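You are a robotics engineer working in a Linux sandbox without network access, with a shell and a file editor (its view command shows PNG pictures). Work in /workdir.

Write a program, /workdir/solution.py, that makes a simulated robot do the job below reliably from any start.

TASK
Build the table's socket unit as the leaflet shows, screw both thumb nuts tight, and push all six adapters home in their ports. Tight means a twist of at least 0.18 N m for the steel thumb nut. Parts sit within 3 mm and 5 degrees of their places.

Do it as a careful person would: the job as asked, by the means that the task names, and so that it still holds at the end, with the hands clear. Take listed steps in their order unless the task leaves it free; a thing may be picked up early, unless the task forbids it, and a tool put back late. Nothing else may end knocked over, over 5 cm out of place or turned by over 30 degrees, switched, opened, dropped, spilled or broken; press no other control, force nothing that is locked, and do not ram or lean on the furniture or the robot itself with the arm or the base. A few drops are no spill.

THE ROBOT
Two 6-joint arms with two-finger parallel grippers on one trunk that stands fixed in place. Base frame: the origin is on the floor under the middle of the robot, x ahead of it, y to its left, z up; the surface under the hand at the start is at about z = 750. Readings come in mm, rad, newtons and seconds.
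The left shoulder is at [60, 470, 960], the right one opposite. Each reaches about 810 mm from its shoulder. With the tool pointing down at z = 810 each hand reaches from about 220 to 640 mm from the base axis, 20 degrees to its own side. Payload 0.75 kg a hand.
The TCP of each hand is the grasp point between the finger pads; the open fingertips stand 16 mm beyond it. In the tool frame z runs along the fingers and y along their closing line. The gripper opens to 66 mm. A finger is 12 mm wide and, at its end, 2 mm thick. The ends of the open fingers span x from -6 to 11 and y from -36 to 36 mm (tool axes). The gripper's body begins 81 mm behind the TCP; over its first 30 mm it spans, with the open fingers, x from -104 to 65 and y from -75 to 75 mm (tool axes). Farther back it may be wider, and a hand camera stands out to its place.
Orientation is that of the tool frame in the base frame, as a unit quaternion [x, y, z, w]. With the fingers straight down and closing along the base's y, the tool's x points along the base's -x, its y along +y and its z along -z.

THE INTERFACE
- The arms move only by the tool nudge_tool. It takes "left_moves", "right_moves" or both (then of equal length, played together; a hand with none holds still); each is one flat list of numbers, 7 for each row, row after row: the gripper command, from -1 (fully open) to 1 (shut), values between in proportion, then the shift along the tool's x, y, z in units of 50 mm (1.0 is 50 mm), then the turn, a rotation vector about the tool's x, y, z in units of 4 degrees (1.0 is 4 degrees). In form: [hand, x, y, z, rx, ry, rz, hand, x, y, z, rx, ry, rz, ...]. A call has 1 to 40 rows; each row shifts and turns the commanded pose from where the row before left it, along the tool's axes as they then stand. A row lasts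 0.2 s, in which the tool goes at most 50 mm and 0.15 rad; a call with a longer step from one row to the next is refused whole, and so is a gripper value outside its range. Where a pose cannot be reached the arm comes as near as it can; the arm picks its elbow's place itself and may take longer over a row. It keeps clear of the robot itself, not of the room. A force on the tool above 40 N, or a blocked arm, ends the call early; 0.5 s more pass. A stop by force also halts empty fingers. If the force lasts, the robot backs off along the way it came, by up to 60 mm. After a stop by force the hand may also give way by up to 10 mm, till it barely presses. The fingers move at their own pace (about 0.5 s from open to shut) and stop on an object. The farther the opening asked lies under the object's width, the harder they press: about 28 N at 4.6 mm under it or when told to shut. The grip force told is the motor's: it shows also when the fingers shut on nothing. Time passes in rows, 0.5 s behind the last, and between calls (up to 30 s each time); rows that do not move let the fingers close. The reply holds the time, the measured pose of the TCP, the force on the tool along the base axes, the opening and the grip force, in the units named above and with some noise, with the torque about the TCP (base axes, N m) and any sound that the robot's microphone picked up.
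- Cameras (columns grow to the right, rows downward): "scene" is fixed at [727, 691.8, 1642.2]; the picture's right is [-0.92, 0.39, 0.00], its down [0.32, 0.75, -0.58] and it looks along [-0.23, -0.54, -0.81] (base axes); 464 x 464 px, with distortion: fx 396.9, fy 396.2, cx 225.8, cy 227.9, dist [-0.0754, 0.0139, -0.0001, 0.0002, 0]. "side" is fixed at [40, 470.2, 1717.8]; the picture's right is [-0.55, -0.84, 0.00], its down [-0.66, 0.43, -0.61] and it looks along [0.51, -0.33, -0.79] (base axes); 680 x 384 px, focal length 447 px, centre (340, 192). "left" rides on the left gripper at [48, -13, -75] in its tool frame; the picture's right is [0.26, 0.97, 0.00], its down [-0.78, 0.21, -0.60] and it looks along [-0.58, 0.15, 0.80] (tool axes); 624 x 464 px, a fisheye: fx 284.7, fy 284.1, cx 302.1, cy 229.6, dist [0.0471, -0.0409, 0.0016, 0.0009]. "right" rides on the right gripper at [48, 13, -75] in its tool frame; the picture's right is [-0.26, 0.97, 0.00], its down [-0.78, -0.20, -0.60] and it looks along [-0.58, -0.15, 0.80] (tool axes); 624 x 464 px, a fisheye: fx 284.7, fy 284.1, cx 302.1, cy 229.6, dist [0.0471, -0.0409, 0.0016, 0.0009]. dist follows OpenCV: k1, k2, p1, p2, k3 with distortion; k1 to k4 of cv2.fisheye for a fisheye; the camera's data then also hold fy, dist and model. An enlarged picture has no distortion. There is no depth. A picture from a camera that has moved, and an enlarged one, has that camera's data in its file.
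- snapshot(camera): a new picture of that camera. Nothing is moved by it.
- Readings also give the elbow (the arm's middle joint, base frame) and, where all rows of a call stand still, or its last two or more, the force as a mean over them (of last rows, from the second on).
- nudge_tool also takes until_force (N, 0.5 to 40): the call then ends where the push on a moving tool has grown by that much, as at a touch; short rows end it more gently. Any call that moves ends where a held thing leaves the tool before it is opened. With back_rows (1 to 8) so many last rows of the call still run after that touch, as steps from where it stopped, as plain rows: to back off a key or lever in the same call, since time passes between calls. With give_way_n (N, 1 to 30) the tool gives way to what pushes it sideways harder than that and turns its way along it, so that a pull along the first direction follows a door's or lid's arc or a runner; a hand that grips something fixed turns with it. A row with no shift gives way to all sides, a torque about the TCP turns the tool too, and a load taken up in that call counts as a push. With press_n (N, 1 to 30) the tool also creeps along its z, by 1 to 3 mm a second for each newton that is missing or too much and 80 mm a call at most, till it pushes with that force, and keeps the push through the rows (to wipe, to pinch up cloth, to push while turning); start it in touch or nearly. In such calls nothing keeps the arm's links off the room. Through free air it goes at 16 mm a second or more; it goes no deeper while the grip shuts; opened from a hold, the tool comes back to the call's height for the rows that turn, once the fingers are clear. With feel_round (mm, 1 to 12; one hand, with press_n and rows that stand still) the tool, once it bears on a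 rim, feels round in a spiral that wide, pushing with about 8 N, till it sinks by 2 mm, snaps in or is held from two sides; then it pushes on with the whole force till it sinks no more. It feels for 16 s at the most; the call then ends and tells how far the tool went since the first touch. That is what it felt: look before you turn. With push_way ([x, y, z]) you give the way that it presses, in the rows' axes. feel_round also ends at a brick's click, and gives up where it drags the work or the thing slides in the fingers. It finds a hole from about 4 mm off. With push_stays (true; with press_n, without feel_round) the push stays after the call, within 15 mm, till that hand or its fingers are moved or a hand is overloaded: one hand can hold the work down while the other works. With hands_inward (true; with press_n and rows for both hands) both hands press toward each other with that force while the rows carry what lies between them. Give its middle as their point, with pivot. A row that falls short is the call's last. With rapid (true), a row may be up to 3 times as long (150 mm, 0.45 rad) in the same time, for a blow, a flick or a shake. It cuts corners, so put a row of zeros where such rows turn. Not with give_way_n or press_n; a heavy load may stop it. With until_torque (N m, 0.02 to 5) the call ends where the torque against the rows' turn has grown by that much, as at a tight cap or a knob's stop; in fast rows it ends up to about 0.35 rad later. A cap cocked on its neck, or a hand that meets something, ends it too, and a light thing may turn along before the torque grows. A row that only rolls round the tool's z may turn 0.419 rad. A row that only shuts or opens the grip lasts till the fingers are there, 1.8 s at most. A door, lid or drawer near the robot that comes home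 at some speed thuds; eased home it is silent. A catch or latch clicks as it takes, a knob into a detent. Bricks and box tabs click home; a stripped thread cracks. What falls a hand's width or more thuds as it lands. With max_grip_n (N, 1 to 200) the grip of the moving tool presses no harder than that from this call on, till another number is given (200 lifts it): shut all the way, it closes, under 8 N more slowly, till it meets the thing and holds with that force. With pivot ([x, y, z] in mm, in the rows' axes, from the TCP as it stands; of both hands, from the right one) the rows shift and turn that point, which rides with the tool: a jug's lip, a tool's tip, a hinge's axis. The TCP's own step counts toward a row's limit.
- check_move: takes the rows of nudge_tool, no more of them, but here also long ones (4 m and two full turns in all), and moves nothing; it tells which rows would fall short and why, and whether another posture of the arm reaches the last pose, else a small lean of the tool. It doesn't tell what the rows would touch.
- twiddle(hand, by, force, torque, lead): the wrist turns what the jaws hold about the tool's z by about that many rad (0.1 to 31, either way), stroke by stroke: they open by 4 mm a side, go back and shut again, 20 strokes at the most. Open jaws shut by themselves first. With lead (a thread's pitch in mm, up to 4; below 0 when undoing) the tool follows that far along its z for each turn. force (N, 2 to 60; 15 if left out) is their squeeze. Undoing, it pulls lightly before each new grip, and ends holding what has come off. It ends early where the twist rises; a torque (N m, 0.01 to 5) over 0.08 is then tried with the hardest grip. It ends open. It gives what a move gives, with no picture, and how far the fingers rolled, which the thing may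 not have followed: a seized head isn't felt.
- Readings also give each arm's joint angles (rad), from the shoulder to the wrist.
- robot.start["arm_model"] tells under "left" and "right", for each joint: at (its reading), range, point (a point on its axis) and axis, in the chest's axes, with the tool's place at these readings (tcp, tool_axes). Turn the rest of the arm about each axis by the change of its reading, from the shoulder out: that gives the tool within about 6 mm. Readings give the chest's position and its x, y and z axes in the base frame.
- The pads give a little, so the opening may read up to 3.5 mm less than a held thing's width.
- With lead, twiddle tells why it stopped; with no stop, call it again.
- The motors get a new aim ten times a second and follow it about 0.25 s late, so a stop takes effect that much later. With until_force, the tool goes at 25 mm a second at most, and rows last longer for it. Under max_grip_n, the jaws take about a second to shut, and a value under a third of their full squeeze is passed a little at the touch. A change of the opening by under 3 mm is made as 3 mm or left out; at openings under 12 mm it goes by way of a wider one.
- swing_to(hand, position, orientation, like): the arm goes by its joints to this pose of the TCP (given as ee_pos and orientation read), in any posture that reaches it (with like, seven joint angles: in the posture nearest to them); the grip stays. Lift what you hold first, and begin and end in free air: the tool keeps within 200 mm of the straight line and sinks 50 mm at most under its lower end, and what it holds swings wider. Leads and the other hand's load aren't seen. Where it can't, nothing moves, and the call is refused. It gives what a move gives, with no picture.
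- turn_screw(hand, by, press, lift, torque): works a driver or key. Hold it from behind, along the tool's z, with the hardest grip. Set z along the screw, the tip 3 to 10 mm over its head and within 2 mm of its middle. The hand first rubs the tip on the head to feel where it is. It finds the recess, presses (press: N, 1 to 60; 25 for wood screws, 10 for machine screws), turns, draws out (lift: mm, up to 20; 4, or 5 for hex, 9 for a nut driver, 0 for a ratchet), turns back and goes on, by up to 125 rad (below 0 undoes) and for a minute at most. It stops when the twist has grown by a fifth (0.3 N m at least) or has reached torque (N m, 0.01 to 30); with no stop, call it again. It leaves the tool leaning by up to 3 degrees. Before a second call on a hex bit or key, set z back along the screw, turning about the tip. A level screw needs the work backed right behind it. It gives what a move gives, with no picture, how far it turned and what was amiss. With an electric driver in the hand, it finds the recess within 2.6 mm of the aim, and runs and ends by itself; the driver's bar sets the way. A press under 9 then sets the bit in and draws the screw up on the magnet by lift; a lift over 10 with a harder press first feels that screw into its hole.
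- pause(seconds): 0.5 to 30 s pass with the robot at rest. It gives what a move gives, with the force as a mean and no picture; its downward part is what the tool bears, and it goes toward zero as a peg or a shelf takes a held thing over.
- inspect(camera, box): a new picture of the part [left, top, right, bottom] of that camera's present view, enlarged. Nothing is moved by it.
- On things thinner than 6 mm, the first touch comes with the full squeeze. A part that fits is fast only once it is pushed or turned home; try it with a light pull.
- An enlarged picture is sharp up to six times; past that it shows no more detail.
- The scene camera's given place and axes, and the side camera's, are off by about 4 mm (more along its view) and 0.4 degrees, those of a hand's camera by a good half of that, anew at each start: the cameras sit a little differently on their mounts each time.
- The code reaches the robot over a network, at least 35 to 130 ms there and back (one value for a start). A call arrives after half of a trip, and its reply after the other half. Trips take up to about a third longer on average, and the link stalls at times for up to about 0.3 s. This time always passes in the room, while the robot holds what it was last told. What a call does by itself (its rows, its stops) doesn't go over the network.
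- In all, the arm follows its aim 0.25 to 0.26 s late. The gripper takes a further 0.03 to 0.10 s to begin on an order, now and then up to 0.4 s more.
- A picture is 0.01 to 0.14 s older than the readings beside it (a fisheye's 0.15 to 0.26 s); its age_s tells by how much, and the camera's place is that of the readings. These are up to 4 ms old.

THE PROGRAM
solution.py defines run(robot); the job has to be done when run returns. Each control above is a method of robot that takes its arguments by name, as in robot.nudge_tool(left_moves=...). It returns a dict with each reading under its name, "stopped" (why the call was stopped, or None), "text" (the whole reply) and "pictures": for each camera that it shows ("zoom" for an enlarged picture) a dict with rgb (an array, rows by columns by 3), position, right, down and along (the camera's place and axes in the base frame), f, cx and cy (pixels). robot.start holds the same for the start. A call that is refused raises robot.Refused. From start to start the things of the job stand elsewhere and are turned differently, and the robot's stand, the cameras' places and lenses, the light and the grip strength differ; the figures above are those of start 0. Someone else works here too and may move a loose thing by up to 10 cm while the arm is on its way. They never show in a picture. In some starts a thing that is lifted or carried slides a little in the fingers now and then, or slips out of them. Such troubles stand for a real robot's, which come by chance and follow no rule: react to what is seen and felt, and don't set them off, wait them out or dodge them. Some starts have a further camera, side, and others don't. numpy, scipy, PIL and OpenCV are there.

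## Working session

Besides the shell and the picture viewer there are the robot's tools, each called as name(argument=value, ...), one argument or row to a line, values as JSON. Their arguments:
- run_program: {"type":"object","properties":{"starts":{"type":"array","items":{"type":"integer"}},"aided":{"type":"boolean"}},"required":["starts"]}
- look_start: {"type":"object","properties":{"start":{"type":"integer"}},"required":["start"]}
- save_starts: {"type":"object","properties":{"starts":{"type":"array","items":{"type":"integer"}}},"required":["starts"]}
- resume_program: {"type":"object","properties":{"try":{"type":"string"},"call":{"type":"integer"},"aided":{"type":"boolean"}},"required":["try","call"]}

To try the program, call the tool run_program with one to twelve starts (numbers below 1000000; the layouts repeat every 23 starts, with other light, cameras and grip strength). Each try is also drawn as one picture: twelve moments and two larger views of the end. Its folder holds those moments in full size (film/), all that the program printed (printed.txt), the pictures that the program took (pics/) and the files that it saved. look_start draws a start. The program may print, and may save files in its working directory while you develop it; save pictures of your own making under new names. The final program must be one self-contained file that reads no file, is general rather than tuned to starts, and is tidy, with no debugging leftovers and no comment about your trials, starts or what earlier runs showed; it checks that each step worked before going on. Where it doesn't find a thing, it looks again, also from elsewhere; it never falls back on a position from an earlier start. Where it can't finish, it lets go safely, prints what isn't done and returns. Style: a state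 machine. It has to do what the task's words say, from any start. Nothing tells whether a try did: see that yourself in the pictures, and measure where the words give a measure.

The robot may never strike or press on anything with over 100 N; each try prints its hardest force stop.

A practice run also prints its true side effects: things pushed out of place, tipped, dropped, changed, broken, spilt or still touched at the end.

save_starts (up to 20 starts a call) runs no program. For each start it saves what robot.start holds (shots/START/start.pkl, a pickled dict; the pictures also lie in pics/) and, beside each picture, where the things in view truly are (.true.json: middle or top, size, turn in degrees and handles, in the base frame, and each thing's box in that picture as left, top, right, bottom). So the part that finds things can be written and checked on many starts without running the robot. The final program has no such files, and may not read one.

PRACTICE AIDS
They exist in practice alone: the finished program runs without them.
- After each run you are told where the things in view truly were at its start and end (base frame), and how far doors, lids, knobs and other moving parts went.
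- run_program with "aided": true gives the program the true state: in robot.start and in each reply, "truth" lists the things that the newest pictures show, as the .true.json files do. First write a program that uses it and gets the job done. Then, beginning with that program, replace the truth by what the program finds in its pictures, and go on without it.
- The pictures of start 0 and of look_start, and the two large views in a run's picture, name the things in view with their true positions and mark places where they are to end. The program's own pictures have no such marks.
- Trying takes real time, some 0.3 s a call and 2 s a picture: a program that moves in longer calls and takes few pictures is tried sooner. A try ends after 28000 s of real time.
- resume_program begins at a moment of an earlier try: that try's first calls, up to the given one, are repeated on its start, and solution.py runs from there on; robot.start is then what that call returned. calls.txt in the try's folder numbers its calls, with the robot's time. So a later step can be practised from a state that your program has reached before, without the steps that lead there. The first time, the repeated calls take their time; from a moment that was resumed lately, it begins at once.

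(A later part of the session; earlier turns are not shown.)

run_program(
  starts=[117,118,119,120,121,123,124,125,126,127,128,129],
  aided=false,
)

```text
start 117: the program ran to its end; ended at 1644 s after 986 calls; force stops 0; side effects: none; picture: runs/038_start117/film.png
truly, at the start (base frame, mm): switch module middle [751.0, 376.0, 772.0], turned -169.0 degrees; mains module middle [420.0, 445.0, 776.0], turned -90.0 degrees; mains module middle [510.0, 355.0, 776.0], turned -90.0 degrees; data module middle [600.0, 460.0, 776.0], turned -90.0 degrees; video module middle [383.0, 206.0, 771.0], turned -134.0 degrees; network module middle [722.0, 457.0, 771.0], turned -62.0 degrees; audio module middle [600.0, 405.0, 776.0], turned -90.0 degrees; socket hood middle [613.0, 101.0, 760.0], turned -88.0 degrees; charger middle [411.0, -196.0, 769.0], turned 119.0 degrees; charger middle [378.0, 33.0, 761.0], turned 60.0 degrees; memory stick middle [483.0, -167.0, 790.0], turned -88.0 degrees; video receiver middle [542.0, -254.0, 795.0], turned -88.0 degrees; network adapter middle [592.0, -252.0, 788.0], turned -88.0 degrees; audio receiver middle [538.0, -164.0, 786.0], turned -88.0 degrees; steel thumb nut middle [454.0, -317.0, 763.0], turned 6.0 degrees; steel thumb nut middle [407.0, -255.0, 766.0], turned -88.0 degrees
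truly, at the end (base frame, mm): switch module middle [514.0, 210.0, 780.0], turned 90.0 degrees; mains module middle [514.0, 171.0, 779.0], turned 90.0 degrees; mains module middle [514.0, 122.0, 779.0], turned -90.0 degrees; data module middle [514.0, 82.0, 779.0], turned -90.0 degrees; video module middle [514.0, 51.0, 779.0], turned -90.0 degrees; network module middle [514.0, 21.0, 779.0], turned -90.0 degrees; audio module middle [514.0, -10.0, 779.0], turned -90.0 degrees; socket hood middle [514.0, 101.0, 783.0], turned -90.0 degrees; charger middle [514.0, 171.0, 812.0], turned 90.0 degrees; charger middle [514.0, 122.0, 812.0], turned 90.0 degrees; memory stick middle [514.0, 82.0, 815.0], turned -90.0 degrees; video receiver middle [514.0, 51.0, 820.0], turned -90.0 degrees; network adapter middle [514.0, 21.0, 813.0], turned -90.0 degrees; audio receiver middle [514.0, -10.0, 811.0], turned -91.0 degrees; steel thumb nut middle [514.0, -43.0, 801.0], turned 94.0 degrees; steel thumb nut middle [514.0, 242.0, 801.0], turned -20.0 degrees

start 118: the program ran to its end; ended at 1550 s after 930 calls; force stops 1, the hardest at 40 N; side effects: none; picture: runs/038_start118/film.png
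truly, at the start (base frame, mm): switch module middle [689.0, 311.0, 772.0], turned -43.0 degrees; mains module middle [420.0, 345.0, 776.0], turned -90.0 degrees; mains module middle [756.0, 264.0, 771.0], turned 98.0 degrees; data module middle [600.0, 360.0, 776.0], turned -90.0 degrees; video module middle [687.0, 417.0, 771.0], turned -165.0 degrees; network module middle [389.0, 79.0, 771.0], turned 11.0 degrees; audio module middle [600.0, 305.0, 776.0], turned -90.0 degrees; socket hood middle [612.0, -12.0, 760.0], turned -88.0 degrees; charger middle [729.0, -301.0, 761.0], turned -171.0 degrees; charger middle [393.0, -160.0, 761.0], turned -177.0 degrees; memory stick middle [504.0, -258.0, 790.0], turned -91.0 degrees; video receiver middle [558.0, -349.0, 795.0], turned -91.0 degrees; network adapter middle [608.0, -350.0, 788.0], turned -91.0 degrees; audio receiver middle [559.0, -259.0, 786.0], turned -91.0 degrees; steel thumb nut middle [420.0, -94.0, 758.0], turned -42.0 degrees; steel thumb nut middle [423.0, -342.0, 766.0], turned -91.0 degrees
truly, at the end (base frame, mm): switch module middle [515.0, 109.0, 780.0], turned -90.0 degrees; mains module middle [515.0, 70.0, 779.0], turned 90.0 degrees; mains module middle [514.0, 21.0, 779.0], turned 90.0 degrees; data module middle [514.0, -19.0, 779.0], turned -90.0 degrees; video module middle [514.0, -50.0, 779.0], turned 90.0 degrees; network module middle [514.0, -81.0, 779.0], turned 90.0 degrees; audio module middle [514.0, -111.0, 779.0], turned -90.0 degrees; socket hood middle [514.0, 0.0, 783.0], turned -90.0 degrees; charger middle [515.0, 70.0, 812.0], turned 90.0 degrees; charger middle [514.0, 21.0, 812.0], turned 90.0 degrees; memory stick middle [514.0, -19.0, 815.0], turned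 -90.0 degrees; video receiver middle [514.0, -50.0, 820.0], turned -91.0 degrees; network adapter middle [514.0, -81.0, 814.0], turned -90.0 degrees; audio receiver middle [514.0, -111.0, 811.0], turned -90.0 degrees; steel thumb nut middle [515.0, 141.0, 801.0], turned -65.0 degrees; steel thumb nut middle [514.0, -144.0, 801.0], turned -134.0 degrees

start 119: the program ran to its end; ended at 2361 s after 1395 calls; force stops 0; side effects: none; picture: runs/038_start119/film.png
truly, at the start (base frame, mm): switch module middle [472.0, 45.0, 772.0], turned -88.0 degrees; mains module middle [470.0, 245.0, 776.0], turned -90.0 degrees; mains module middle [593.0, 317.0, 771.0], turned 93.0 degrees; data module middle [650.0, 260.0, 776.0], turned -90.0 degrees; video module middle [470.0, 150.0, 776.0], turned -90.0 degrees; network module middle [493.0, 318.0, 771.0], turned -14.0 degrees; audio module middle [650.0, 205.0, 776.0], turned -90.0 degrees; socket hood middle [669.0, -75.0, 760.0], turned -89.0 degrees; charger middle [435.0, -506.0, 761.0], turned 12.0 degrees; charger middle [423.0, -313.0, 766.0], turned -2.0 degrees; memory stick middle [550.0, -355.0, 790.0], turned -90.0 degrees; video receiver middle [605.0, -445.0, 795.0], turned -90.0 degrees; network adapter middle [655.0, -445.0, 788.0], turned -90.0 degrees; audio receiver middle [605.0, -355.0, 786.0], turned -90.0 degrees; steel thumb nut middle [428.0, -245.0, 758.0], turned 147.0 degrees; steel thumb nut middle [470.0, -440.0, 766.0], turned -90.0 degrees
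truly, at the end (base frame, mm): switch module middle [562.0, 8.0, 780.0], turned -92.0 degrees; mains module middle [561.0, -31.0, 779.0], turned -92.0 degrees; mains module middle [559.0, -80.0, 779.0], turned 88.0 degrees; data module middle [557.0, -120.0, 779.0], turned -92.0 degrees; video module middle [556.0, -151.0, 779.0], turned -92.0 degrees; network module middle [555.0, -182.0, 779.0], turned -92.0 degrees; audio module middle [554.0, -212.0, 779.0], turned -92.0 degrees; socket hood middle [559.0, -102.0, 783.0], turned -92.0 degrees; charger middle [561.0, -31.0, 812.0], turned 88.0 degrees; charger middle [559.0, -81.0, 812.0], turned 88.0 degrees; memory stick middle [557.0, -120.0, 815.0], turned -92.0 degrees; video receiver middle [556.0, -151.0, 821.0], turned -92.0 degrees; network adapter middle [555.0, -182.0, 814.0], turned -92.0 degrees; audio receiver middle [554.0, -213.0, 811.0], turned -92.0 degrees; steel thumb nut middle [553.0, -244.0, 801.0], turned 91.0 degrees; steel thumb nut middle [563.0, 40.0, 801.0], turned -141.0 degrees

start 120: the program ran to its end; ended at 1624 s after 995 calls; force stops 0; side effects: none; picture: runs/038_start120/film.png
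truly, at the start (base frame, mm): switch module middle [388.0, 52.0, 772.0], turned 61.0 degrees; mains module middle [420.0, 345.0, 776.0], turned -90.0 degrees; mains module middle [510.0, 255.0, 776.0], turned -90.0 degrees; data module middle [600.0, 360.0, 776.0], turned -90.0 degrees; video module middle [404.0, -40.0, 771.0], turned -166.0 degrees; network module middle [724.0, 264.0, 771.0], turned -38.0 degrees; audio module middle [600.0, 305.0, 776.0], turned -90.0 degrees; socket hood middle [618.0, 0.0, 760.0], turned -89.0 degrees; charger middle [562.0, -176.0, 771.0], turned -179.0 degrees; charger middle [401.0, -145.0, 761.0], turned -161.0 degrees; memory stick middle [505.0, -262.0, 790.0], turned -95.0 degrees; video receiver middle [552.0, -356.0, 795.0], turned -95.0 degrees; network adapter middle [602.0, -360.0, 788.0], turned -95.0 degrees; audio receiver middle [560.0, -266.0, 786.0], turned -95.0 degrees; steel thumb nut middle [392.0, -253.0, 766.0], turned -109.0 degrees; steel thumb nut middle [418.0, -340.0, 766.0], turned -95.0 degrees
truly, at the end (base frame, mm): switch module middle [515.0, 111.0, 780.0], turned 90.0 degrees; mains module middle [515.0, 71.0, 779.0], turned 90.0 degrees; mains module middle [515.0, 22.0, 779.0], turned -90.0 degrees; data module middle [515.0, -18.0, 779.0], turned -90.0 degrees; video module middle [515.0, -48.0, 779.0], turned -90.0 degrees; network module middle [515.0, -79.0, 779.0], turned -90.0 degrees; audio module middle [515.0, -110.0, 779.0], turned -90.0 degrees; socket hood middle [515.0, 0.0, 783.0], turned -90.0 degrees; charger middle [515.0, 72.0, 812.0], turned 90.0 degrees; charger middle [515.0, 22.0, 812.0], turned 90.0 degrees; memory stick middle [515.0, -18.0, 815.0], turned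 -90.0 degrees; video receiver middle [515.0, -49.0, 821.0], turned -90.0 degrees; network adapter middle [516.0, -79.0, 814.0], turned -90.0 degrees; audio receiver middle [515.0, -110.0, 811.0], turned -90.0 degrees; steel thumb nut middle [515.0, 143.0, 801.0], turned 153.0 degrees; steel thumb nut middle [515.0, -142.0, 801.0], turned -33.0 degrees

start 121: the program ran to its end; ended at 1566 s after 926 calls; force stops 0; side effects: none; picture: runs/038_start121/film.png
truly, at the start (base frame, mm): switch module middle [755.0, 321.0, 772.0], turned 166.0 degrees; mains module middle [420.0, 345.0, 776.0], turned -90.0 degrees; mains module middle [510.0, 255.0, 776.0], turned -90.0 degrees; data module middle [600.0, 360.0, 776.0], turned -90.0 degrees; video module middle [373.0, 48.0, 771.0], turned -65.0 degrees; network module middle [771.0, 384.0, 771.0], turned -100.0 degrees; audio module middle [600.0, 305.0, 776.0], turned -90.0 degrees; socket hood middle [615.0, 0.0, 760.0], turned -90.0 degrees; charger middle [431.0, -60.0, 761.0], turned 76.0 degrees; charger middle [424.0, -166.0, 761.0], turned 158.0 degrees; memory stick middle [501.0, -269.0, 790.0], turned -86.0 degrees; video receiver middle [562.0, -355.0, 795.0], turned -86.0 degrees; network adapter middle [612.0, -352.0, 788.0], turned -86.0 degrees; audio receiver middle [556.0, -265.0, 786.0], turned -86.0 degrees; steel thumb nut middle [682.0, -321.0, 758.0], turned 105.0 degrees; steel thumb nut middle [427.0, -360.0, 766.0], turned -86.0 degrees
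truly, at the end (base frame, mm): switch module middle [513.0, 110.0, 780.0], turned 90.0 degrees; mains module middle [513.0, 70.0, 779.0], turned 90.0 degrees; mains module middle [513.0, 21.0, 779.0], turned -90.0 degrees; data module middle [513.0, -18.0, 779.0], turned -90.0 degrees; video module middle [513.0, -49.0, 779.0], turned -90.0 degrees; network module middle [513.0, -80.0, 779.0], turned 90.0 degrees; audio module middle [513.0, -111.0, 779.0], turned -90.0 degrees; socket hood middle [513.0, 0.0, 783.0], turned -90.0 degrees; charger middle [513.0, 71.0, 812.0], turned 90.0 degrees; charger middle [513.0, 21.0, 811.0], turned 90.0 degrees; memory stick middle [513.0, -18.0, 816.0], turned -90.0 degrees; video receiver middle [513.0, -50.0, 820.0], turned -90.0 degrees; network adapter middle [513.0, -80.0, 814.0], turned -89.0 degrees; audio receiver middle [513.0, -111.0, 811.0], turned -90.0 degrees; steel thumb nut middle [513.0, 142.0, 801.0], turned 174.0 degrees; steel thumb nut middle [513.0, -143.0, 801.0], turned -45.0 degrees

start 123: the program ran to its end; ended at 1639 s after 906 calls; force stops 0; side effects: none; picture: runs/038_start123/film.png
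truly, at the start (base frame, mm): switch module middle [721.0, 353.0, 772.0], turned -127.0 degrees; mains module middle [420.0, 345.0, 776.0], turned -90.0 degrees; mains module middle [401.0, 161.0, 771.0], turned -161.0 degrees; data module middle [600.0, 360.0, 776.0], turned -90.0 degrees; video module middle [385.0, 424.0, 771.0], turned -101.0 degrees; network module middle [388.0, 25.0, 771.0], turned 135.0 degrees; audio module middle [600.0, 305.0, 776.0], turned -90.0 degrees; socket hood middle [616.0, 11.0, 760.0], turned -88.0 degrees; charger middle [686.0, -271.0, 761.0], turned 128.0 degrees; charger middle [440.0, -411.0, 764.0], turned -120.0 degrees; memory stick middle [476.0, -245.0, 790.0], turned -86.0 degrees; video receiver middle [538.0, -331.0, 795.0], turned -86.0 degrees; network adapter middle [588.0, -327.0, 788.0], turned -86.0 degrees; audio receiver middle [531.0, -241.0, 786.0], turned -86.0 degrees; steel thumb nut middle [384.0, -33.0, 758.0], turned 2.0 degrees; steel thumb nut middle [403.0, -336.0, 766.0], turned -86.0 degrees
truly, at the end (base frame, mm): switch module middle [514.0, 110.0, 780.0], turned -90.0 degrees; mains module middle [514.0, 71.0, 779.0], turned 90.0 degrees; mains module middle [514.0, 22.0, 779.0], turned 90.0 degrees; data module middle [514.0, -18.0, 779.0], turned -90.0 degrees; video module middle [514.0, -49.0, 779.0], turned -90.0 degrees; network module middle [514.0, -80.0, 779.0], turned 90.0 degrees; audio module middle [514.0, -111.0, 779.0], turned -90.0 degrees; socket hood middle [513.0, -1.0, 783.0], turned -90.0 degrees; charger middle [514.0, 71.0, 812.0], turned 90.0 degrees; charger middle [514.0, 21.0, 812.0], turned 90.0 degrees; memory stick middle [514.0, -18.0, 815.0], turned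 -90.0 degrees; video receiver middle [514.0, -49.0, 820.0], turned -90.0 degrees; network adapter middle [514.0, -80.0, 814.0], turned -90.0 degrees; audio receiver middle [514.0, -111.0, 811.0], turned -91.0 degrees; steel thumb nut middle [514.0, -142.0, 801.0], turned -124.0 degrees; steel thumb nut middle [514.0, 142.0, 801.0], turned 163.0 degrees

start 124: the program ran to its end; ended at 1694 s after 1044 calls; force stops 0; side effects: none; picture: runs/038_start124/film.png
truly, at the start (base frame, mm): switch module middle [419.0, -31.0, 772.0], turned 102.0 degrees; mains module middle [420.0, 245.0, 776.0], turned -90.0 degrees; mains module middle [510.0, 155.0, 776.0], turned -90.0 degrees; data module middle [600.0, 260.0, 776.0], turned -90.0 degrees; video module middle [420.0, 150.0, 776.0], turned -90.0 degrees; network module middle [587.0, 315.0, 771.0], turned -108.0 degrees; audio module middle [600.0, 205.0, 776.0], turned -90.0 degrees; socket hood middle [615.0, -100.0, 760.0], turned -90.0 degrees; charger middle [381.0, -321.0, 770.0], turned -103.0 degrees; charger middle [377.0, -210.0, 761.0], turned -131.0 degrees; memory stick middle [495.0, -364.0, 790.0], turned -90.0 degrees; video receiver middle [550.0, -454.0, 795.0], turned -90.0 degrees; network adapter middle [600.0, -453.0, 788.0], turned -90.0 degrees; audio receiver middle [550.0, -364.0, 786.0], turned -90.0 degrees; steel thumb nut middle [518.0, -301.0, 758.0], turned 5.0 degrees; steel thumb nut middle [415.0, -449.0, 766.0], turned -90.0 degrees
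truly, at the end (base frame, mm): switch module middle [516.0, 9.0, 780.0], turned 90.0 degrees; mains module middle [516.0, -31.0, 779.0], turned -90.0 degrees; mains module middle [516.0, -79.0, 779.0], turned -90.0 degrees; data module middle [515.0, -119.0, 779.0], turned -90.0 degrees; video module middle [515.0, -150.0, 779.0], turned 90.0 degrees; network module middle [515.0, -181.0, 779.0], turned -90.0 degrees; audio module middle [515.0, -212.0, 779.0], turned -90.0 degrees; socket hood middle [515.0, -102.0, 783.0], turned -90.0 degrees; charger middle [516.0, -30.0, 812.0], turned 90.0 degrees; charger middle [516.0, -80.0, 812.0], turned 90.0 degrees; memory stick middle [515.0, -120.0, 815.0], turned -90.0 degrees; video receiver middle [515.0, -151.0, 820.0], turned -90.0 degrees; network adapter middle [515.0, -181.0, 813.0], turned -90.0 degrees; audio receiver middle [515.0, -212.0, 811.0], turned -90.0 degrees; steel thumb nut middle [515.0, -243.0, 801.0], turned -20.0 degrees; steel thumb nut middle [516.0, 41.0, 801.0], turned -109.0 degrees

start 125: the program ran to its end; ended at 1717 s after 960 calls; force stops 0; side effects: none; picture: runs/038_start125/film.png
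truly, at the start (base frame, mm): switch module middle [406.0, 38.0, 772.0], turned -167.0 degrees; mains module middle [430.0, 356.0, 776.0], turned -99.0 degrees; mains module middle [505.0, 253.0, 776.0], turned -99.0 degrees; data module middle [610.0, 344.0, 776.0], turned -99.0 degrees; video module middle [659.0, 403.0, 771.0], turned -154.0 degrees; network module middle [772.0, 282.0, 771.0], turned 85.0 degrees; audio module middle [602.0, 289.0, 776.0], turned -99.0 degrees; socket hood middle [623.0, 10.0, 760.0], turned -90.0 degrees; charger middle [450.0, -417.0, 764.0], turned -151.0 degrees; charger middle [378.0, -259.0, 768.0], turned -100.0 degrees; memory stick middle [497.0, -259.0, 790.0], turned -92.0 degrees; video receiver middle [549.0, -351.0, 795.0], turned -92.0 degrees; network adapter middle [599.0, -352.0, 788.0], turned -92.0 degrees; audio receiver middle [552.0, -261.0, 786.0], turned -92.0 degrees; steel thumb nut middle [431.0, -31.0, 758.0], turned 115.0 degrees; steel thumb nut middle [415.0, -342.0, 766.0], turned -92.0 degrees
truly, at the end (base frame, mm): switch module middle [515.0, 110.0, 780.0], turned 90.0 degrees; mains module middle [515.0, 71.0, 779.0], turned 91.0 degrees; mains module middle [515.0, 22.0, 779.0], turned -90.0 degrees; data module middle [515.0, -18.0, 779.0], turned -90.0 degrees; video module middle [515.0, -49.0, 779.0], turned 90.0 degrees; network module middle [515.0, -79.0, 779.0], turned -90.0 degrees; audio module middle [515.0, -110.0, 779.0], turned -90.0 degrees; socket hood middle [408.0, 67.0, 768.0], turned -90.0 degrees; charger middle [450.0, -417.0, 764.0], turned -151.0 degrees; charger middle [378.0, -259.0, 768.0], turned -100.0 degrees; memory stick middle [497.0, -259.0,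 790.0], turned -92.0 degrees; video receiver middle [549.0, -351.0, 795.0], turned -92.0 degrees; network adapter middle [599.0, -352.0, 788.0], turned -92.0 degrees; audio receiver middle [552.0, -261.0, 786.0], turned -92.0 degrees; steel thumb nut middle [432.0, -31.0, 758.0], turned 116.0 degrees; steel thumb nut middle [415.0, -342.0, 766.0], turned -92.0 degrees

start 126: the program ran to its end; ended at 1593 s after 961 calls; force stops 0; side effects: none; picture: runs/038_start126/film.png
truly, at the start (base frame, mm): switch module middle [405.0, 35.0, 772.0], turned 176.0 degrees; mains module middle [414.0, 358.0, 776.0], turned -93.0 degrees; mains module middle [748.0, 271.0, 771.0], turned 89.0 degrees; data module middle [594.0, 363.0, 776.0], turned -93.0 degrees; video module middle [409.0, 263.0, 776.0], turned -93.0 degrees; network module middle [575.0, 434.0, 771.0], turned -19.0 degrees; audio module middle [591.0, 308.0, 776.0], turned -93.0 degrees; socket hood middle [623.0, 6.0, 760.0], turned -90.0 degrees; charger middle [708.0, -303.0, 761.0], turned -3.0 degrees; charger middle [376.0, -201.0, 768.0], turned 167.0 degrees; memory stick middle [481.0, -243.0, 790.0], turned -84.0 degrees; video receiver middle [544.0, -327.0, 795.0], turned -84.0 degrees; network adapter middle [594.0, -322.0, 788.0], turned -84.0 degrees; audio receiver middle [535.0, -238.0, 786.0], turned -84.0 degrees; steel thumb nut middle [501.0, -413.0, 758.0], turned 166.0 degrees; steel thumb nut middle [410.0, -336.0, 766.0], turned -84.0 degrees
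truly, at the end (base frame, mm): switch module middle [515.0, 110.0, 780.0], turned 90.0 degrees; mains module middle [515.0, 70.0, 779.0], turned 90.0 degrees; mains module middle [515.0, 22.0, 779.0], turned 90.0 degrees; data module middle [515.0, -18.0, 779.0], turned -90.0 degrees; video module middle [515.0, -49.0, 779.0], turned 90.0 degrees; network module middle [515.0, -80.0, 779.0], turned -90.0 degrees; audio module middle [514.0, -111.0, 779.0], turned -90.0 degrees; socket hood middle [514.0, -1.0, 783.0], turned -90.0 degrees; charger middle [515.0, 71.0, 812.0], turned 90.0 degrees; charger middle [515.0, 22.0, 812.0], turned 90.0 degrees; memory stick middle [515.0, -18.0, 815.0], turned -90.0 degrees; video receiver middle [515.0, -49.0, 821.0], turned -90.0 degrees; network adapter middle [515.0, -80.0, 814.0], turned -90.0 degrees; audio receiver middle [515.0, -111.0, 811.0], turned -90.0 degrees; steel thumb nut middle [515.0, 142.0, 801.0], turned -141.0 degrees; steel thumb nut middle [515.0, -142.0, 801.0], turned 84.0 degrees

start 127: the program ran to its end; ended at 1674 s after 956 calls; force stops 0; side effects: none; picture: runs/038_start127/film.png
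truly, at the start (base frame, mm): switch module middle [682.0, 429.0, 772.0], turned -165.0 degrees; mains module middle [420.0, 445.0, 776.0], turned -90.0 degrees; mains module middle [418.0, 238.0, 771.0], turned -108.0 degrees; data module middle [600.0, 460.0, 776.0], turned -90.0 degrees; video module middle [392.0, 73.0, 771.0], turned 38.0 degrees; network module middle [370.0, 160.0, 771.0], turned 133.0 degrees; audio module middle [600.0, 405.0, 776.0], turned -90.0 degrees; socket hood middle [617.0, 101.0, 760.0], turned -86.0 degrees; charger middle [493.0, -321.0, 761.0], turned 113.0 degrees; charger middle [395.0, -79.0, 763.0], turned 24.0 degrees; memory stick middle [500.0, -155.0, 790.0], turned -90.0 degrees; video receiver middle [555.0, -245.0, 795.0], turned -90.0 degrees; network adapter middle [605.0, -245.0, 788.0], turned -90.0 degrees; audio receiver middle [555.0, -155.0, 786.0], turned -90.0 degrees; steel thumb nut middle [391.0, 16.0, 758.0], turned -83.0 degrees; steel thumb nut middle [420.0, -240.0, 766.0], turned -90.0 degrees
truly, at the end (base frame, mm): switch module middle [515.0, 209.0, 780.0], turned 90.0 degrees; mains module middle [516.0, 170.0, 779.0], turned 89.0 degrees; mains module middle [515.0, 121.0, 779.0], turned 89.0 degrees; data module middle [514.0, 81.0, 779.0], turned -90.0 degrees; video module middle [515.0, 51.0, 779.0], turned -90.0 degrees; network module middle [514.0, 20.0, 779.0], turned -90.0 degrees; audio module middle [514.0, -11.0, 779.0], turned -90.0 degrees; socket hood middle [515.0, 100.0, 783.0], turned -91.0 degrees; charger middle [516.0, 170.0, 812.0], turned 89.0 degrees; charger middle [515.0, 121.0, 812.0], turned 89.0 degrees; memory stick middle [290.0, -225.0, 759.0], turned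 160.0 degrees; video receiver middle [554.0, -246.0, 795.0], turned -90.0 degrees; network adapter middle [604.0, -245.0, 788.0], turned -90.0 degrees; audio receiver middle [553.0, -156.0, 786.0], turned -90.0 degrees; steel thumb nut middle [516.0, 241.0, 801.0], turned -16.0 degrees; steel thumb nut middle [514.0, -43.0, 801.0], turned -164.0 degrees

start 128: the program ran to its end; ended at 1622 s after 952 calls; force stops 0; side effects: none; picture: runs/038_start128/film.png
truly, at the start (base frame, mm): switch module middle [603.0, 430.0, 772.0], turned -97.0 degrees; mains module middle [420.0, 345.0, 776.0], turned -90.0 degrees; mains module middle [510.0, 255.0, 776.0], turned -90.0 degrees; data module middle [600.0, 360.0, 776.0], turned -90.0 degrees; video module middle [474.0, 421.0, 771.0], turned -149.0 degrees; network module middle [773.0, 333.0, 771.0], turned -48.0 degrees; audio module middle [600.0, 305.0, 776.0], turned -90.0 degrees; socket hood middle [608.0, 5.0, 760.0], turned -89.0 degrees; charger middle [721.0, -308.0, 761.0], turned -77.0 degrees; charger middle [391.0, -385.0, 769.0], turned 59.0 degrees; memory stick middle [500.0, -255.0, 790.0], turned -90.0 degrees; video receiver middle [555.0, -345.0, 795.0], turned -90.0 degrees; network adapter middle [605.0, -345.0, 788.0], turned -90.0 degrees; audio receiver middle [555.0, -255.0, 786.0], turned -90.0 degrees; steel thumb nut middle [448.0, -289.0, 766.0], turned -124.0 degrees; steel thumb nut middle [420.0, -340.0, 766.0], turned -90.0 degrees
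truly, at the end (base frame, mm): switch module middle [511.0, 110.0, 780.0], turned 90.0 degrees; mains module middle [511.0, 71.0, 779.0], turned 90.0 degrees; mains module middle [511.0, 22.0, 779.0], turned -90.0 degrees; data module middle [511.0, -18.0, 779.0], turned -90.0 degrees; video module middle [512.0, -49.0, 779.0], turned 90.0 degrees; network module middle [512.0, -80.0, 779.0], turned -90.0 degrees; audio module middle [512.0, -110.0, 779.0], turned -90.0 degrees; socket hood middle [511.0, -1.0, 783.0], turned -90.0 degrees; charger middle [511.0, 71.0, 812.0], turned 90.0 degrees; charger middle [511.0, 21.0, 812.0], turned 90.0 degrees; memory stick middle [511.0, -18.0, 815.0], turned -90.0 degrees; video receiver middle [512.0, -49.0, 820.0], turned -89.0 degrees; network adapter middle [511.0, -80.0, 814.0], turned -89.0 degrees; audio receiver middle [512.0, -111.0, 811.0], turned -90.0 degrees; steel thumb nut middle [512.0, -142.0, 801.0], turned -82.0 degrees; steel thumb nut middle [511.0, 143.0, 801.0], turned -34.0 degrees

start 129: the program ran to its end; ended at 2185 s after 1218 calls; force stops 0; side effects: none; picture: runs/038_start129/film.png
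truly, at the start (base frame, mm): switch module middle [650.0, 350.0, 777.0], turned -90.0 degrees; mains module middle [470.0, 445.0, 776.0], turned -90.0 degrees; mains module middle [458.0, 159.0, 771.0], turned -30.0 degrees; data module middle [650.0, 460.0, 776.0], turned -90.0 degrees; video module middle [736.0, 392.0, 771.0], turned 36.0 degrees; network module middle [623.0, 524.0, 771.0], turned 95.0 degrees; audio module middle [650.0, 405.0, 776.0], turned -90.0 degrees; socket hood middle [665.0, 100.0, 760.0], turned -90.0 degrees; charger middle [455.0, 53.0, 761.0], turned 128.0 degrees; charger middle [538.0, -324.0, 761.0], turned 96.0 degrees; memory stick middle [550.0, -155.0, 790.0], turned -90.0 degrees; video receiver middle [605.0, -245.0, 795.0], turned -90.0 degrees; network adapter middle [655.0, -245.0, 788.0], turned -90.0 degrees; audio receiver middle [605.0, -155.0, 786.0], turned -90.0 degrees; steel thumb nut middle [436.0, -52.0, 758.0], turned 179.0 degrees; steel thumb nut middle [470.0, -240.0, 766.0], turned -90.0 degrees
truly, at the end (base frame, mm): switch module middle [566.0, 209.0, 780.0], turned -90.0 degrees; mains module middle [566.0, 170.0, 779.0], turned -90.0 degrees; mains module middle [566.0, 121.0, 779.0], turned -91.0 degrees; data module middle [566.0, 81.0, 779.0], turned -90.0 degrees; video module middle [566.0, 51.0, 779.0], turned -90.0 degrees; network module middle [566.0, 19.0, 779.0], turned 90.0 degrees; audio module middle [566.0, -11.0, 779.0], turned 90.0 degrees; socket hood middle [566.0, 99.0, 783.0], turned -90.0 degrees; charger middle [566.0, 170.0, 812.0], turned 90.0 degrees; charger middle [566.0, 121.0, 812.0], turned 89.0 degrees; memory stick middle [566.0, 81.0, 816.0], turned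 -90.0 degrees; video receiver middle [566.0, 51.0, 821.0], turned -91.0 degrees; network adapter middle [566.0, 20.0, 814.0], turned -91.0 degrees; audio receiver middle [566.0, -12.0, 811.0], turned -89.0 degrees; steel thumb nut middle [566.0, -43.0, 801.0], turned 115.0 degrees; steel thumb nut middle [566.0, 242.0, 801.0], turned -29.0 degrees
```

```bash
cd /workdir/dev && for s in 117 118 119 120 121 123 124 125 126 127 128 129; do echo "== $s"; grep -h -e TROUBLE -e 'NOT IN' ../runs/038_start$s/log.txt | cut -c1-150; cat ../runs/038_start$s/printed.txt | tail -3 | cut -c1-300; done
```

```text
== 117
== 118
== 119
1028.0   TROUBLE the fingers missed the right nut
1505.0   TROUBLE the left nut doesn't go all the way in
1524.1   TROUBLE the left nut couldn't be fitted as it was held
== 120
 582.4   TROUBLE stopped in row 8 (left hand): the held thing left the tool; the commanded pose is now the measured one
 582.4   TROUBLE the grey hood has left the fingers
1034.9   TROUBLE the left nut doesn't go all the way in
== 121
== 123
1303.3   TROUBLE the white plug isn't where it was
== 124
 240.5   NOT IN PLACE white module
 511.1   TROUBLE the yellow module isn't where it was
== 125
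 592.4   TROUBLE stopped in row 7 (right hand): the held thing left the tool; the commanded pose is now the measured one
 592.4   TROUBLE the grey hood has left the fingers
 793.8   TROUBLE the grey hood wasn't found
1171.6   TROUBLE the grey hood wasn't found
1288.0   TROUBLE the grey hood wasn't found
1555.0   TROUBLE the grey hood wasn't found
1711.4   TROUBLE the grey hood wasn't found
== 126
 295.4   TROUBLE the red module doesn't go all the way in
== 127
1418.8   TROUBLE the blue plug couldn't be fitted as it was held
1447.5   TROUBLE no way was found to handle the blue plug
1459.1   TROUBLE no way was found to handle the blue plug
1469.9   TROUBLE no way was found to handle the blue plug
1480.3   TROUBLE no way was found to handle the blue plug
1490.9   TROUBLE no way was found to handle the blue plug
1502.0   TROUBLE no way was found to handle the blue plug
1523.0   TROUBLE no way was found to handle the blue plug
1533.9   TROUBLE no way was found to handle the blue plug
1545.0   TROUBLE no way was found to handle the blue plug
1556.2   TROUBLE no way was found to handle the blue plug
1565.8   TROUBLE no way was found to handle the blue plug
1576.1   TROUBLE no way was found to handle the blue plug
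1597.0   TROUBLE no way was found to handle the blue plug
1607.9   TROUBLE no way was found to handle the blue plug
1616.2   TROUBLE no way was found to handle the blue plug
1626.9   TROUBLE no way was found to handle the blue plug
1637.3   TROUBLE no way was found to handle the blue plug
1648.3   TROUBLE no way was found to handle the blue plug
1668.6   TROUBLE no way was found to handle the blue plug
== 128
 595.1   TROUBLE the grey hood has left the fingers
== 129
1730.4   TROUBLE the blue plug isn't where it was
1797.0   TROUBLE the blue plug couldn't be fitted as it was held
```

```bash
cd /workdir && cat src/90_job.py
```

```text
# ---------------------------------------------------------------- the job, as a state machine

class Job:
    """Each state is a method that does its step and returns the name of the next state."""

    PATIENCE, TRIES_A_HOLD = 20, 2

    def __init__(self, robot):
        self.hands = Fitter(robot)
        self.state = "calibrate"
        self.part = self.step = self.arm = None
        self.troubles, self.tries = {}, 0
        self.moved_aside = []
        self.calibrated, self.reviewed = [], False

    def run(self):
        while self.state != "end":
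            try:
                self.state = getattr(self, self.state)()
            except (Trouble, Blocked, np.linalg.LinAlgError) as trouble:
                self.state = self.note(trouble)

    def note(self, trouble):
        self.troubles.setdefault(self.part, []).extend([str(trouble)] * getattr(trouble, "weight", 1))
        if self.state in ("give_up", "finish"):
            return "finish" if self.state == "give_up" else "report"
        return "recover" if len(self.troubles[self.part]) < self.PATIENCE else "give_up"

    def holder(self):
        return next((arm for arm in self.hands.arms if arm.load is not None), None)

    def calibrate(self):
        for arm in self.hands.arms:
            if arm not in self.calibrated:
                self.hands.calibrate(arm)
                self.calibrated.append(arm)
        return "survey"

    def survey(self):
        self.hands.survey()
        return "choose"

    def choose(self):
        """The first part in the leaflet's order that isn't done, and what it needs next."""
        self.part = next((part for part in self.hands.parts if not part.done), None)
        if self.part is None:
            return "review"
        if self.holder() is not None:
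            return "plan"
        if self.part.pose is None:
            return "find"
        return "plan" if self.part.in_housing is None else "check"

    def find(self):
        if self.part.dropped:
            self.hands.find_in_seat(self.part)
        self.hands.find([self.part], self.part.last_seen)
        self.hands.find_in_seat(self.part)
        if self.part.pose is None:
            raise Trouble(f"the {self.part.name} wasn't found", 4)
        return "choose"

    def plan(self):
        """Finds the next carry: of the part itself, or of one that is in its way."""
        hands, arm = self.hands, self.holder()
        if arm is not None:
            hands.check_hold(arm)
            arm.grasp = hands.held_grasp(arm)
        for part in self.candidates() if arm is None else [arm.load]:
            steps = self.carries(part, arm)
            if steps is not None:
                self.step, self.arm = steps[0], steps[0].arm
                if arm is None:
                    return "take"
                if not self.step.last or part is not self.part:
                    return "lay_down"
                if self.tries < self.TRIES_A_HOLD:
                    return "insert"
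        if arm is not None:
            return "put_away"
        self.part.lose(self.part.centre)
        raise Trouble(f"no way was found to handle the {self.part.name}")

    def candidates(self):
        """The parts to take next: those that lean on this one or lie by its seat, itself, or else its neighbours."""
        part, hands = self.part, self.hands
        by_seat = hands.neighbours(part, hands.housing @ part.seats[0], 4)
        leaning = [other for other in hands.neighbours(part, part.pose, 5) if other.leans()]
        near = [other for other in hands.neighbours(part, part.pose, 40) if other not in self.moved_aside]
        return [other for other in by_seat + leaning if other not in self.moved_aside] + [part] + near[:2]

    def carries(self, part, arm):
        hands, held = self.hands, None if arm is None else (arm, arm.grasp)
        if part is not self.part:
            return plan_carries(part, hands.arms, hands.spots(part, aside=True), [], hands.obstacles(part), held)
        goals = [moved(hands.housing @ seat, (0, 0, planning_height(part))) for seat in part.seats]
        return plan_carries(part, hands.arms, goals, hands.spots(part), hands.obstacles(part), held)

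    def take(self):
        self.tries = 0
        self.hands.take(self.step)
        return "plan"

    def lay_down(self):
        self.hands.lay_down(self.arm, self.step.goal)
        if self.step.part is not self.part:
            self.moved_aside.append(self.step.part)
        return "choose"

    def put_away(self):
        part = self.holder().load
        self.hands.put_away(self.holder())
        raise Trouble(f"the {part.name} couldn't be fitted as it was held")

    def insert(self):
        self.tries += 1
        goal = inverse(self.hands.housing) @ self.step.goal
        self.part.fast = self.hands.insert(self.arm, min(self.part.seats, key=lambda seat: norm(seat[:3, 0] - goal[:3, 0])))
        return "check"

    def check(self):
        """Looks whether the part is in its seat; if it doesn't seem so, once more from a better place."""
        part, hands = self.part, self.hands
        at_hand = self.arm is not None and (hands.in_reach_of_view(self.arm, part) or hands.in_plain_view(self.arm, part))
        if not (at_hand and hands.is_in_place(self.arm, part)):
            self.arm = hands.go_near(part)
            if not hands.is_in_place(self.arm, part):
                self.doubt_place(part)
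                raise Trouble(f"the {part.name} isn't in its place", 2)
        if part.kind in ("nut", "plug") and not part.fast:
            return "tighten" if part.kind == "nut" else "press_home"
        part.done = True
        return "choose"

    def doubt_place(self, part):
        """Decides how to go on with a part that isn't seen in its seat. One that may be fast is never pulled at."""
        if part.kind == "nut" and part.fast:
            part.fast = False
        elif part.kind == "nut" or part.fast or not self.hands.look_again(self.arm, part):
            part.lose(part.centre)
        else:
            part.in_housing = None

    def tighten(self):
        self.arm, self.part.fast = self.hands.tighten(self.part), True
        return "check"

    def press_home(self):
        self.arm, self.part.fast = self.hands.press_home(self.part)
        if not self.part.fast:
            self.part.in_housing = None
            raise Trouble(f"the {self.part.name} doesn't snap in", 2)
        return "check"

    def review(self):
        """Has each adapter checked once more, as later ones may have disturbed it."""
        if self.reviewed:
            return "finish"
        self.reviewed = True
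        for part in self.hands.parts:
            part.done = part.kind != "plug"
        return "choose"

    def recover(self):
        """Gets the hands out from among the things, to start afresh."""
        for arm in self.hands.arms:
            self.hands.withdraw(arm)
        if len(self.calibrated) < len(self.hands.arms):
            return "calibrate"
        if not self.hands.surveyed:
            return "survey"
        return "choose" if self.hands.housing_seen or self.arm is None else "find_housing"

    def find_housing(self):
        self.hands.housing_seen = True
        self.hands.find_housing_again(self.arm)
        return "choose"

    def give_up(self):
        arm = self.holder()
        if arm is not None:
            self.hands.withdraw(arm)
            self.hands.put_away(arm)
        return "finish"

    def finish(self):
        for arm in self.hands.arms:
            self.hands.withdraw(arm)
            self.hands.swing(arm, PARKED, 0)
        return "report"

    def report(self):
        left = [part.name for part in self.hands.parts if not part.done]
        if left:
            print(f"Not done: {', '.join(left)}. The last trouble: {self.troubles[self.part][-1]}.")
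        else:
            print("The socket unit is built, both nuts are tight and all six adapters are home.")
        return "end"


def run(robot):
    Job(robot).run()
```

```bash
cd /workdir/dev && python3 lg.py 038_start125 500 1000 | cut -c1-200 | head -120
```

```text
== 038_start125
503.7 crept [-0.4 -1.3 -0.1] [-0.1 0 0.4]
505.2 shut 44.3 32.9
508.1 #116 load sup 0.92 n 124 change [1.4 0.8 0.1] r[-0.0 0.0 0.0] w 44.3
508.1 [323] INSERT orange module right w45 10L>10L to [519 -112]
511.9 #117 load sup 0.93 n 125 change [0.1 0 -0.1] r[-0.2 -0.0 -0.0] w 44.3
514.7 crept [-0.2 0 0.7] [-0.1 0.1 -0.1] at [518 -112 789]
514.7 #118 load sup 0.93 n 125 change [0 0 0] r[0.0 0 0.0] w 44.3
514.7 #119 housing [0.3 -0.3 0] r[-0.0 -0.0 0.0]
514.7 seat rel [1.3 -0.5 31] r[0.0 0.0 -0.1]
516.3 crept [-1.1 0.7 -0.6] [0 0.1 -0.1] rel [0.7 1.1 25.5] r[0.0 0 -0.0]
517.3 crept [-0.6 0.8 0.7] [0.1 0 -0.1] rel [0.8 0.5 23.8] r[0 -0.0 -0.0]
518.5 crept [-0.4 0.9 0.4] [0.2 -0.1 -0.3] rel [0.9 0.4 20.5] r[-0.0 -0.1 -0.2]
519.9 crept [-0.9 0.6 2.4] [0.3 -0.1 0.1] rel [0.8 0.8 18.5] r[-0.0 -0.3 0.0]
521.7 press 3 rel [1 0.5 18.4] r[-0.1 -0.4 0.2] F [5 4 12]
529.3 ! went [0.2 -3.4 -17.5] | stop: it sank and bears again or is held from two sides; the
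529.3 feel rel [-2.7 0.1 0.7] r[-0.2 -0.3 -0.1] F [3 2 7]
531.9 press 4 rel [-2.2 -0.3 0.7] r[0.0 -0.1 -0.1] F [-13 -10 11]
531.9 #120 load sup 0.85 n 89 change [-0.1 0 0.1] r[-0.0 -0.2 -0.0] w 44.3
531.9 #121 housing [0 -0.1 -0.1] r[-0.0 0 0.0]
531.9 seat rel [-2.3 -0.3 0.7] r[0.0 -0.4 -0.1]
537.1 [343] CHECK orange module
537.1 #122 housing [0 0 0.1] r[-0.0 0.0 -0.0]
537.1 #123 orange module sup 0.65 n 102 moved [0.4 4.6 0.4] [-4.8 -0.7 -0.5]
537.1 #123 height 0
537.1 [345] TAKE grey hood left w9 26H~18>20H to [295 100]
548.1 #124 grey hood sup 0.88 n 578 moved [-0.2 -1.6 -0.8] [-0.5 0.1 0]
552.3 crept [0.1 0.5 0.6] [0 0.1 0.2]
553.7 shut 8.3 33.3
556.5 #125 load sup 0.96 n 498 change [-0.6 0.1 -0.3] r[2.8 0.2 1.1] w 8.3
556.5 [355] LAY_DOWN grey hood left w9 20H>20H to [295 100]
561.9 #126 load sup 0.93 n 503 change [-0.1 0 -0.2] r[-0.0 -0.0 0.4] w 8.3
566 press 4 at [294 99 751] F [-3 4 17]
571.2 [363] TAKE grey hood right w59 30L>30L to [518 -3]
580.2 #127 grey hood sup 0.93 n 412 moved [-0.4 2.3 -0.6] [0 0.8 0.1]
584.3 crept [-0.1 0 0] [0.1 0.1 0.3]
585.8 shut 58.3 33.1
588.6 #128 load sup 0.94 n 402 change [1.1 0.3 -1.2] r[0.6 -0.0 -0.1] w 58.3
588.6 [373] INSERT grey hood right w59 30L>30L to [518 -3]
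592.4 ! nudge_tool stop: the held thing left the tool; the commanded pose is now the measured one
592.4 TROUBLE stop: the held thing left the tool; the commanded pose is now the measured one
592.4 [374] RECOVER grey hood
592.4 TROUBLE the grey hood has left the fingers
592.4 [374] RECOVER grey hood
592.4 [374] FIND grey hood
599.9 #130 grey hood sup 0.82 n 263 moved [-4.2 -49.8 7.9] [0.4 -1.2 -89.8]
599.9 #130 grey hood sup 0.83 n 262 moved [0.1 -0.1 0.2] [-0.3 -0.8 0]
599.9 identify grey [416.9 121.0] -> []
599.9 #131 grey hood sup 0.83 n 290 moved [-1.3 -16.8 7.9] [0.5 -1.3 -89.8]
599.9 #131 grey hood sup 0.84 n 286 moved [0.2 -0.0 0.1] [-0.2 -1 0]
599.9 identify grey [414 86.7] -> []
599.9 view right [344 -50 1049] missing ['grey hood']
604.9 #133 grey hood sup 0.77 n 287 moved [10.8 47.4 13.4] [-1.2 -0.2 -89.2]
604.9 #133 grey hood sup 0.81 n 291 moved [-0.8 -0.9 -2.4] [-1.3 0.3 0.4]
604.9 identify grey [401.7 19.7] -> []
604.9 #134 grey hood sup 0.61 n 243 moved [36.5 11.5 10.5] [0.7 2.2 179.1]
604.9 #134 grey hood sup 0.61 n 302 moved [42.5 2.3 2.4] [2.6 4.7 179.2]
604.9 identify grey [439.9 -445.1] -> []
604.9 view right [522 -121 1072] missing ['grey hood']
610.4 #136 grey hood sup 0.88 n 365 moved [-3.0 -40.7 7.2] [0.5 -0.3 -89.7]
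610.4 #136 grey hood sup 0.89 n 367 moved [0.0 -0.0 0.3] [0 -0.4 0]
610.4 identify grey [415.8 109.2] -> ['grey hood']
610.4 view right [369 13 1043] missing []
621.3 near grey hood
621.3 #137 grey hood sup 0.73 n 456 moved [1.8 4.1 8.6] [0.4 0.7 -89.8]
621.3 #137 grey hood sup 0.74 n 459 moved [-0.0 0 0.3] [0.2 0.2 0]
621.3 identify grey [410.1 56.1] -> []
627.5 #139 grey hood sup 0.56 n 126 moved [-71.4 91.0 -1.3] [0.1 0.5 -95.1]
627.5 #139 grey hood sup 0.60 n 408 moved [-88.3 100.4 13.3] [-1 2.6 -175.2]
627.5 identify grey [578.6 -233.2] -> []
627.5 #140 grey hood sup 0.84 n 277 moved [5.9 56.4 12.6] [0 1.3 -90]
627.5 #140 grey hood sup 0.84 n 275 moved [0.1 0.6 1.0] [0.6 0.5 -0.1]
627.5 identify grey [407.1 5.6] -> []
627.5 view left [482 152 1043] missing ['grey hood']
632.6 #142 grey hood sup 0.76 n 393 moved [-0.2 -39.6 8.4] [0.5 -0.2 -89.8]
632.6 #142 grey hood sup 0.77 n 391 moved [0.1 0.1 0.1] [0 -0.4 0]
632.6 identify grey [412.2 103.7] -> []
632.6 #143 grey hood sup 0.83 n 291 moved [0.2 2.2 6.2] [0.3 0 -89.8]
632.6 #143 grey hood sup 0.83 n 294 moved [0.0 -0.0 1.2] [0 -0.2 0]
632.6 identify grey [411.6 60.4] -> []
632.6 #144 grey hood sup 0.63 n 404 moved [-95.0 -0.0 -2.1] [-0.4 2.7 -179.9]
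632.6 #144 grey hood sup 0.66 n 405 moved [9.4 23.3 -2.7] [-1.8 3.7 -179.4]
632.6 identify grey [630.9 470.2] -> []
632.6 view left [407 139 1041] missing ['grey hood']
638.1 #146 grey hood sup 0.76 n 373 moved [5.0 -39.9 13.9] [1.2 0 90]
638.1 #146 grey hood sup 0.78 n 390 moved [0.6 -11.9 1.7] [2.4 -3.8 179.6]
638.1 identify grey [409.3 120.6] -> []
638.1 #147 grey hood sup 0.63 n 442 moved [-104.7 85.3 -0.1] [-0.9 0.8 -0.7]
638.1 #147 grey hood sup 0.65 n 450 moved [-29.6 -3.5 4.2] [-0.4 0.4 0.3]
638.1 identify grey [528.1 527.1] -> []
638.1 view left [507 309 1060] missing ['grey hood']
647.8 #149 grey hood sup 0.71 n 89 moved [69.8 89.5 -3.3] [-0.1 0.1 90.2]
647.8 #149 grey hood sup 0.77 n 117 moved [-0.3 97.4 -0.4] [-0.1 0 -0.3]
647.8 identify grey [444.1 -251.7] -> []
647.8 #150 grey hood sup 0.72 n 114 moved [97.7 99 -4.3] [0 0 85.6]
647.8 #150 grey hood sup 0.84 n 134 moved [-14.8 48.9 2.0] [-0.1 -0.4 -175.5]
647.8 identify grey [420.0 -161.2] -> []
647.8 #151 grey hood sup 0.67 n 404 moved [89.0 96.6 -13.7] [0.4 0.1 -0.3]
647.8 #151 grey hood sup 0.70 n 422 moved [92.5 -0.0 0.7] [0.4 2.2 -179.8]
647.8 identify grey [377.8 -593.8] -> []
647.8 view right [505 -310 1060] missing ['grey hood']
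654.6 #153 grey hood sup 0.61 n 65 moved [33.4 94.7 1.2] [0.1 0.3 -77.5]
654.6 #153 grey hood sup 0.57 n 56 moved [3.7 -43.5 -2.3] [0.1 0.1 2.7]
654.6 identify grey [506.5 -312.7] -> []
654.6 #154 grey hood sup 0.57 n 169 moved [50.0 -98.5 4.6] [-0.1 0 150.6]
654.6 #154 grey hood sup 0.67 n 104 moved [45.9 -102.4 -1.6] [0.1 0.2 -0.7]
654.6 identify grey [480.2 -332.3] -> []
654.6 view right [578 -354 1059] missing ['grey hood']
662.9 #156 grey hood sup 0.65 n 398 moved [-26.3 -16.9 -15.0] [-0.9 0 90.3]
662.9 #156 grey hood sup 0.60 n 514 moved [-14.1 -112.9 -15.9] [3.6 -3.1 -179.6]
662.9 identify grey [434.9 188.9] -> []
662.9 #157 grey hood sup 0.65 n 290 moved [47.9 -36.3 -6.9] [0 0.4 -0.2]
662.9 #157 grey hood sup 0.65 n 286 moved [-1.9 -0.0 -2.4] [-0.2 -0.1 -179.9]
662.9 identify grey [484.5 516.3] -> []
662.9 view left [507 467 1059] missing ['grey hood']
668.7 #159 grey hood sup 0.82 n 172 moved [9.6 71.5 11.6] [-0.4 0.1 -89.6]
668.7 #159 grey hood sup 0.81 n 175 moved [1.0 0.6 2.3] [0.2 0 -0.2]
668.7 identify grey [403.5 -8.0] -> []
668.7 #160 grey hood sup 0.64 n 349 moved [98.6 86.7 -8.9] [-1.7 -0.2 -0.5]
668.7 #160 grey hood sup 0.63 n 348 moved [-0.5 1.9 -1.3] [0.8 -6 -179.7]
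```

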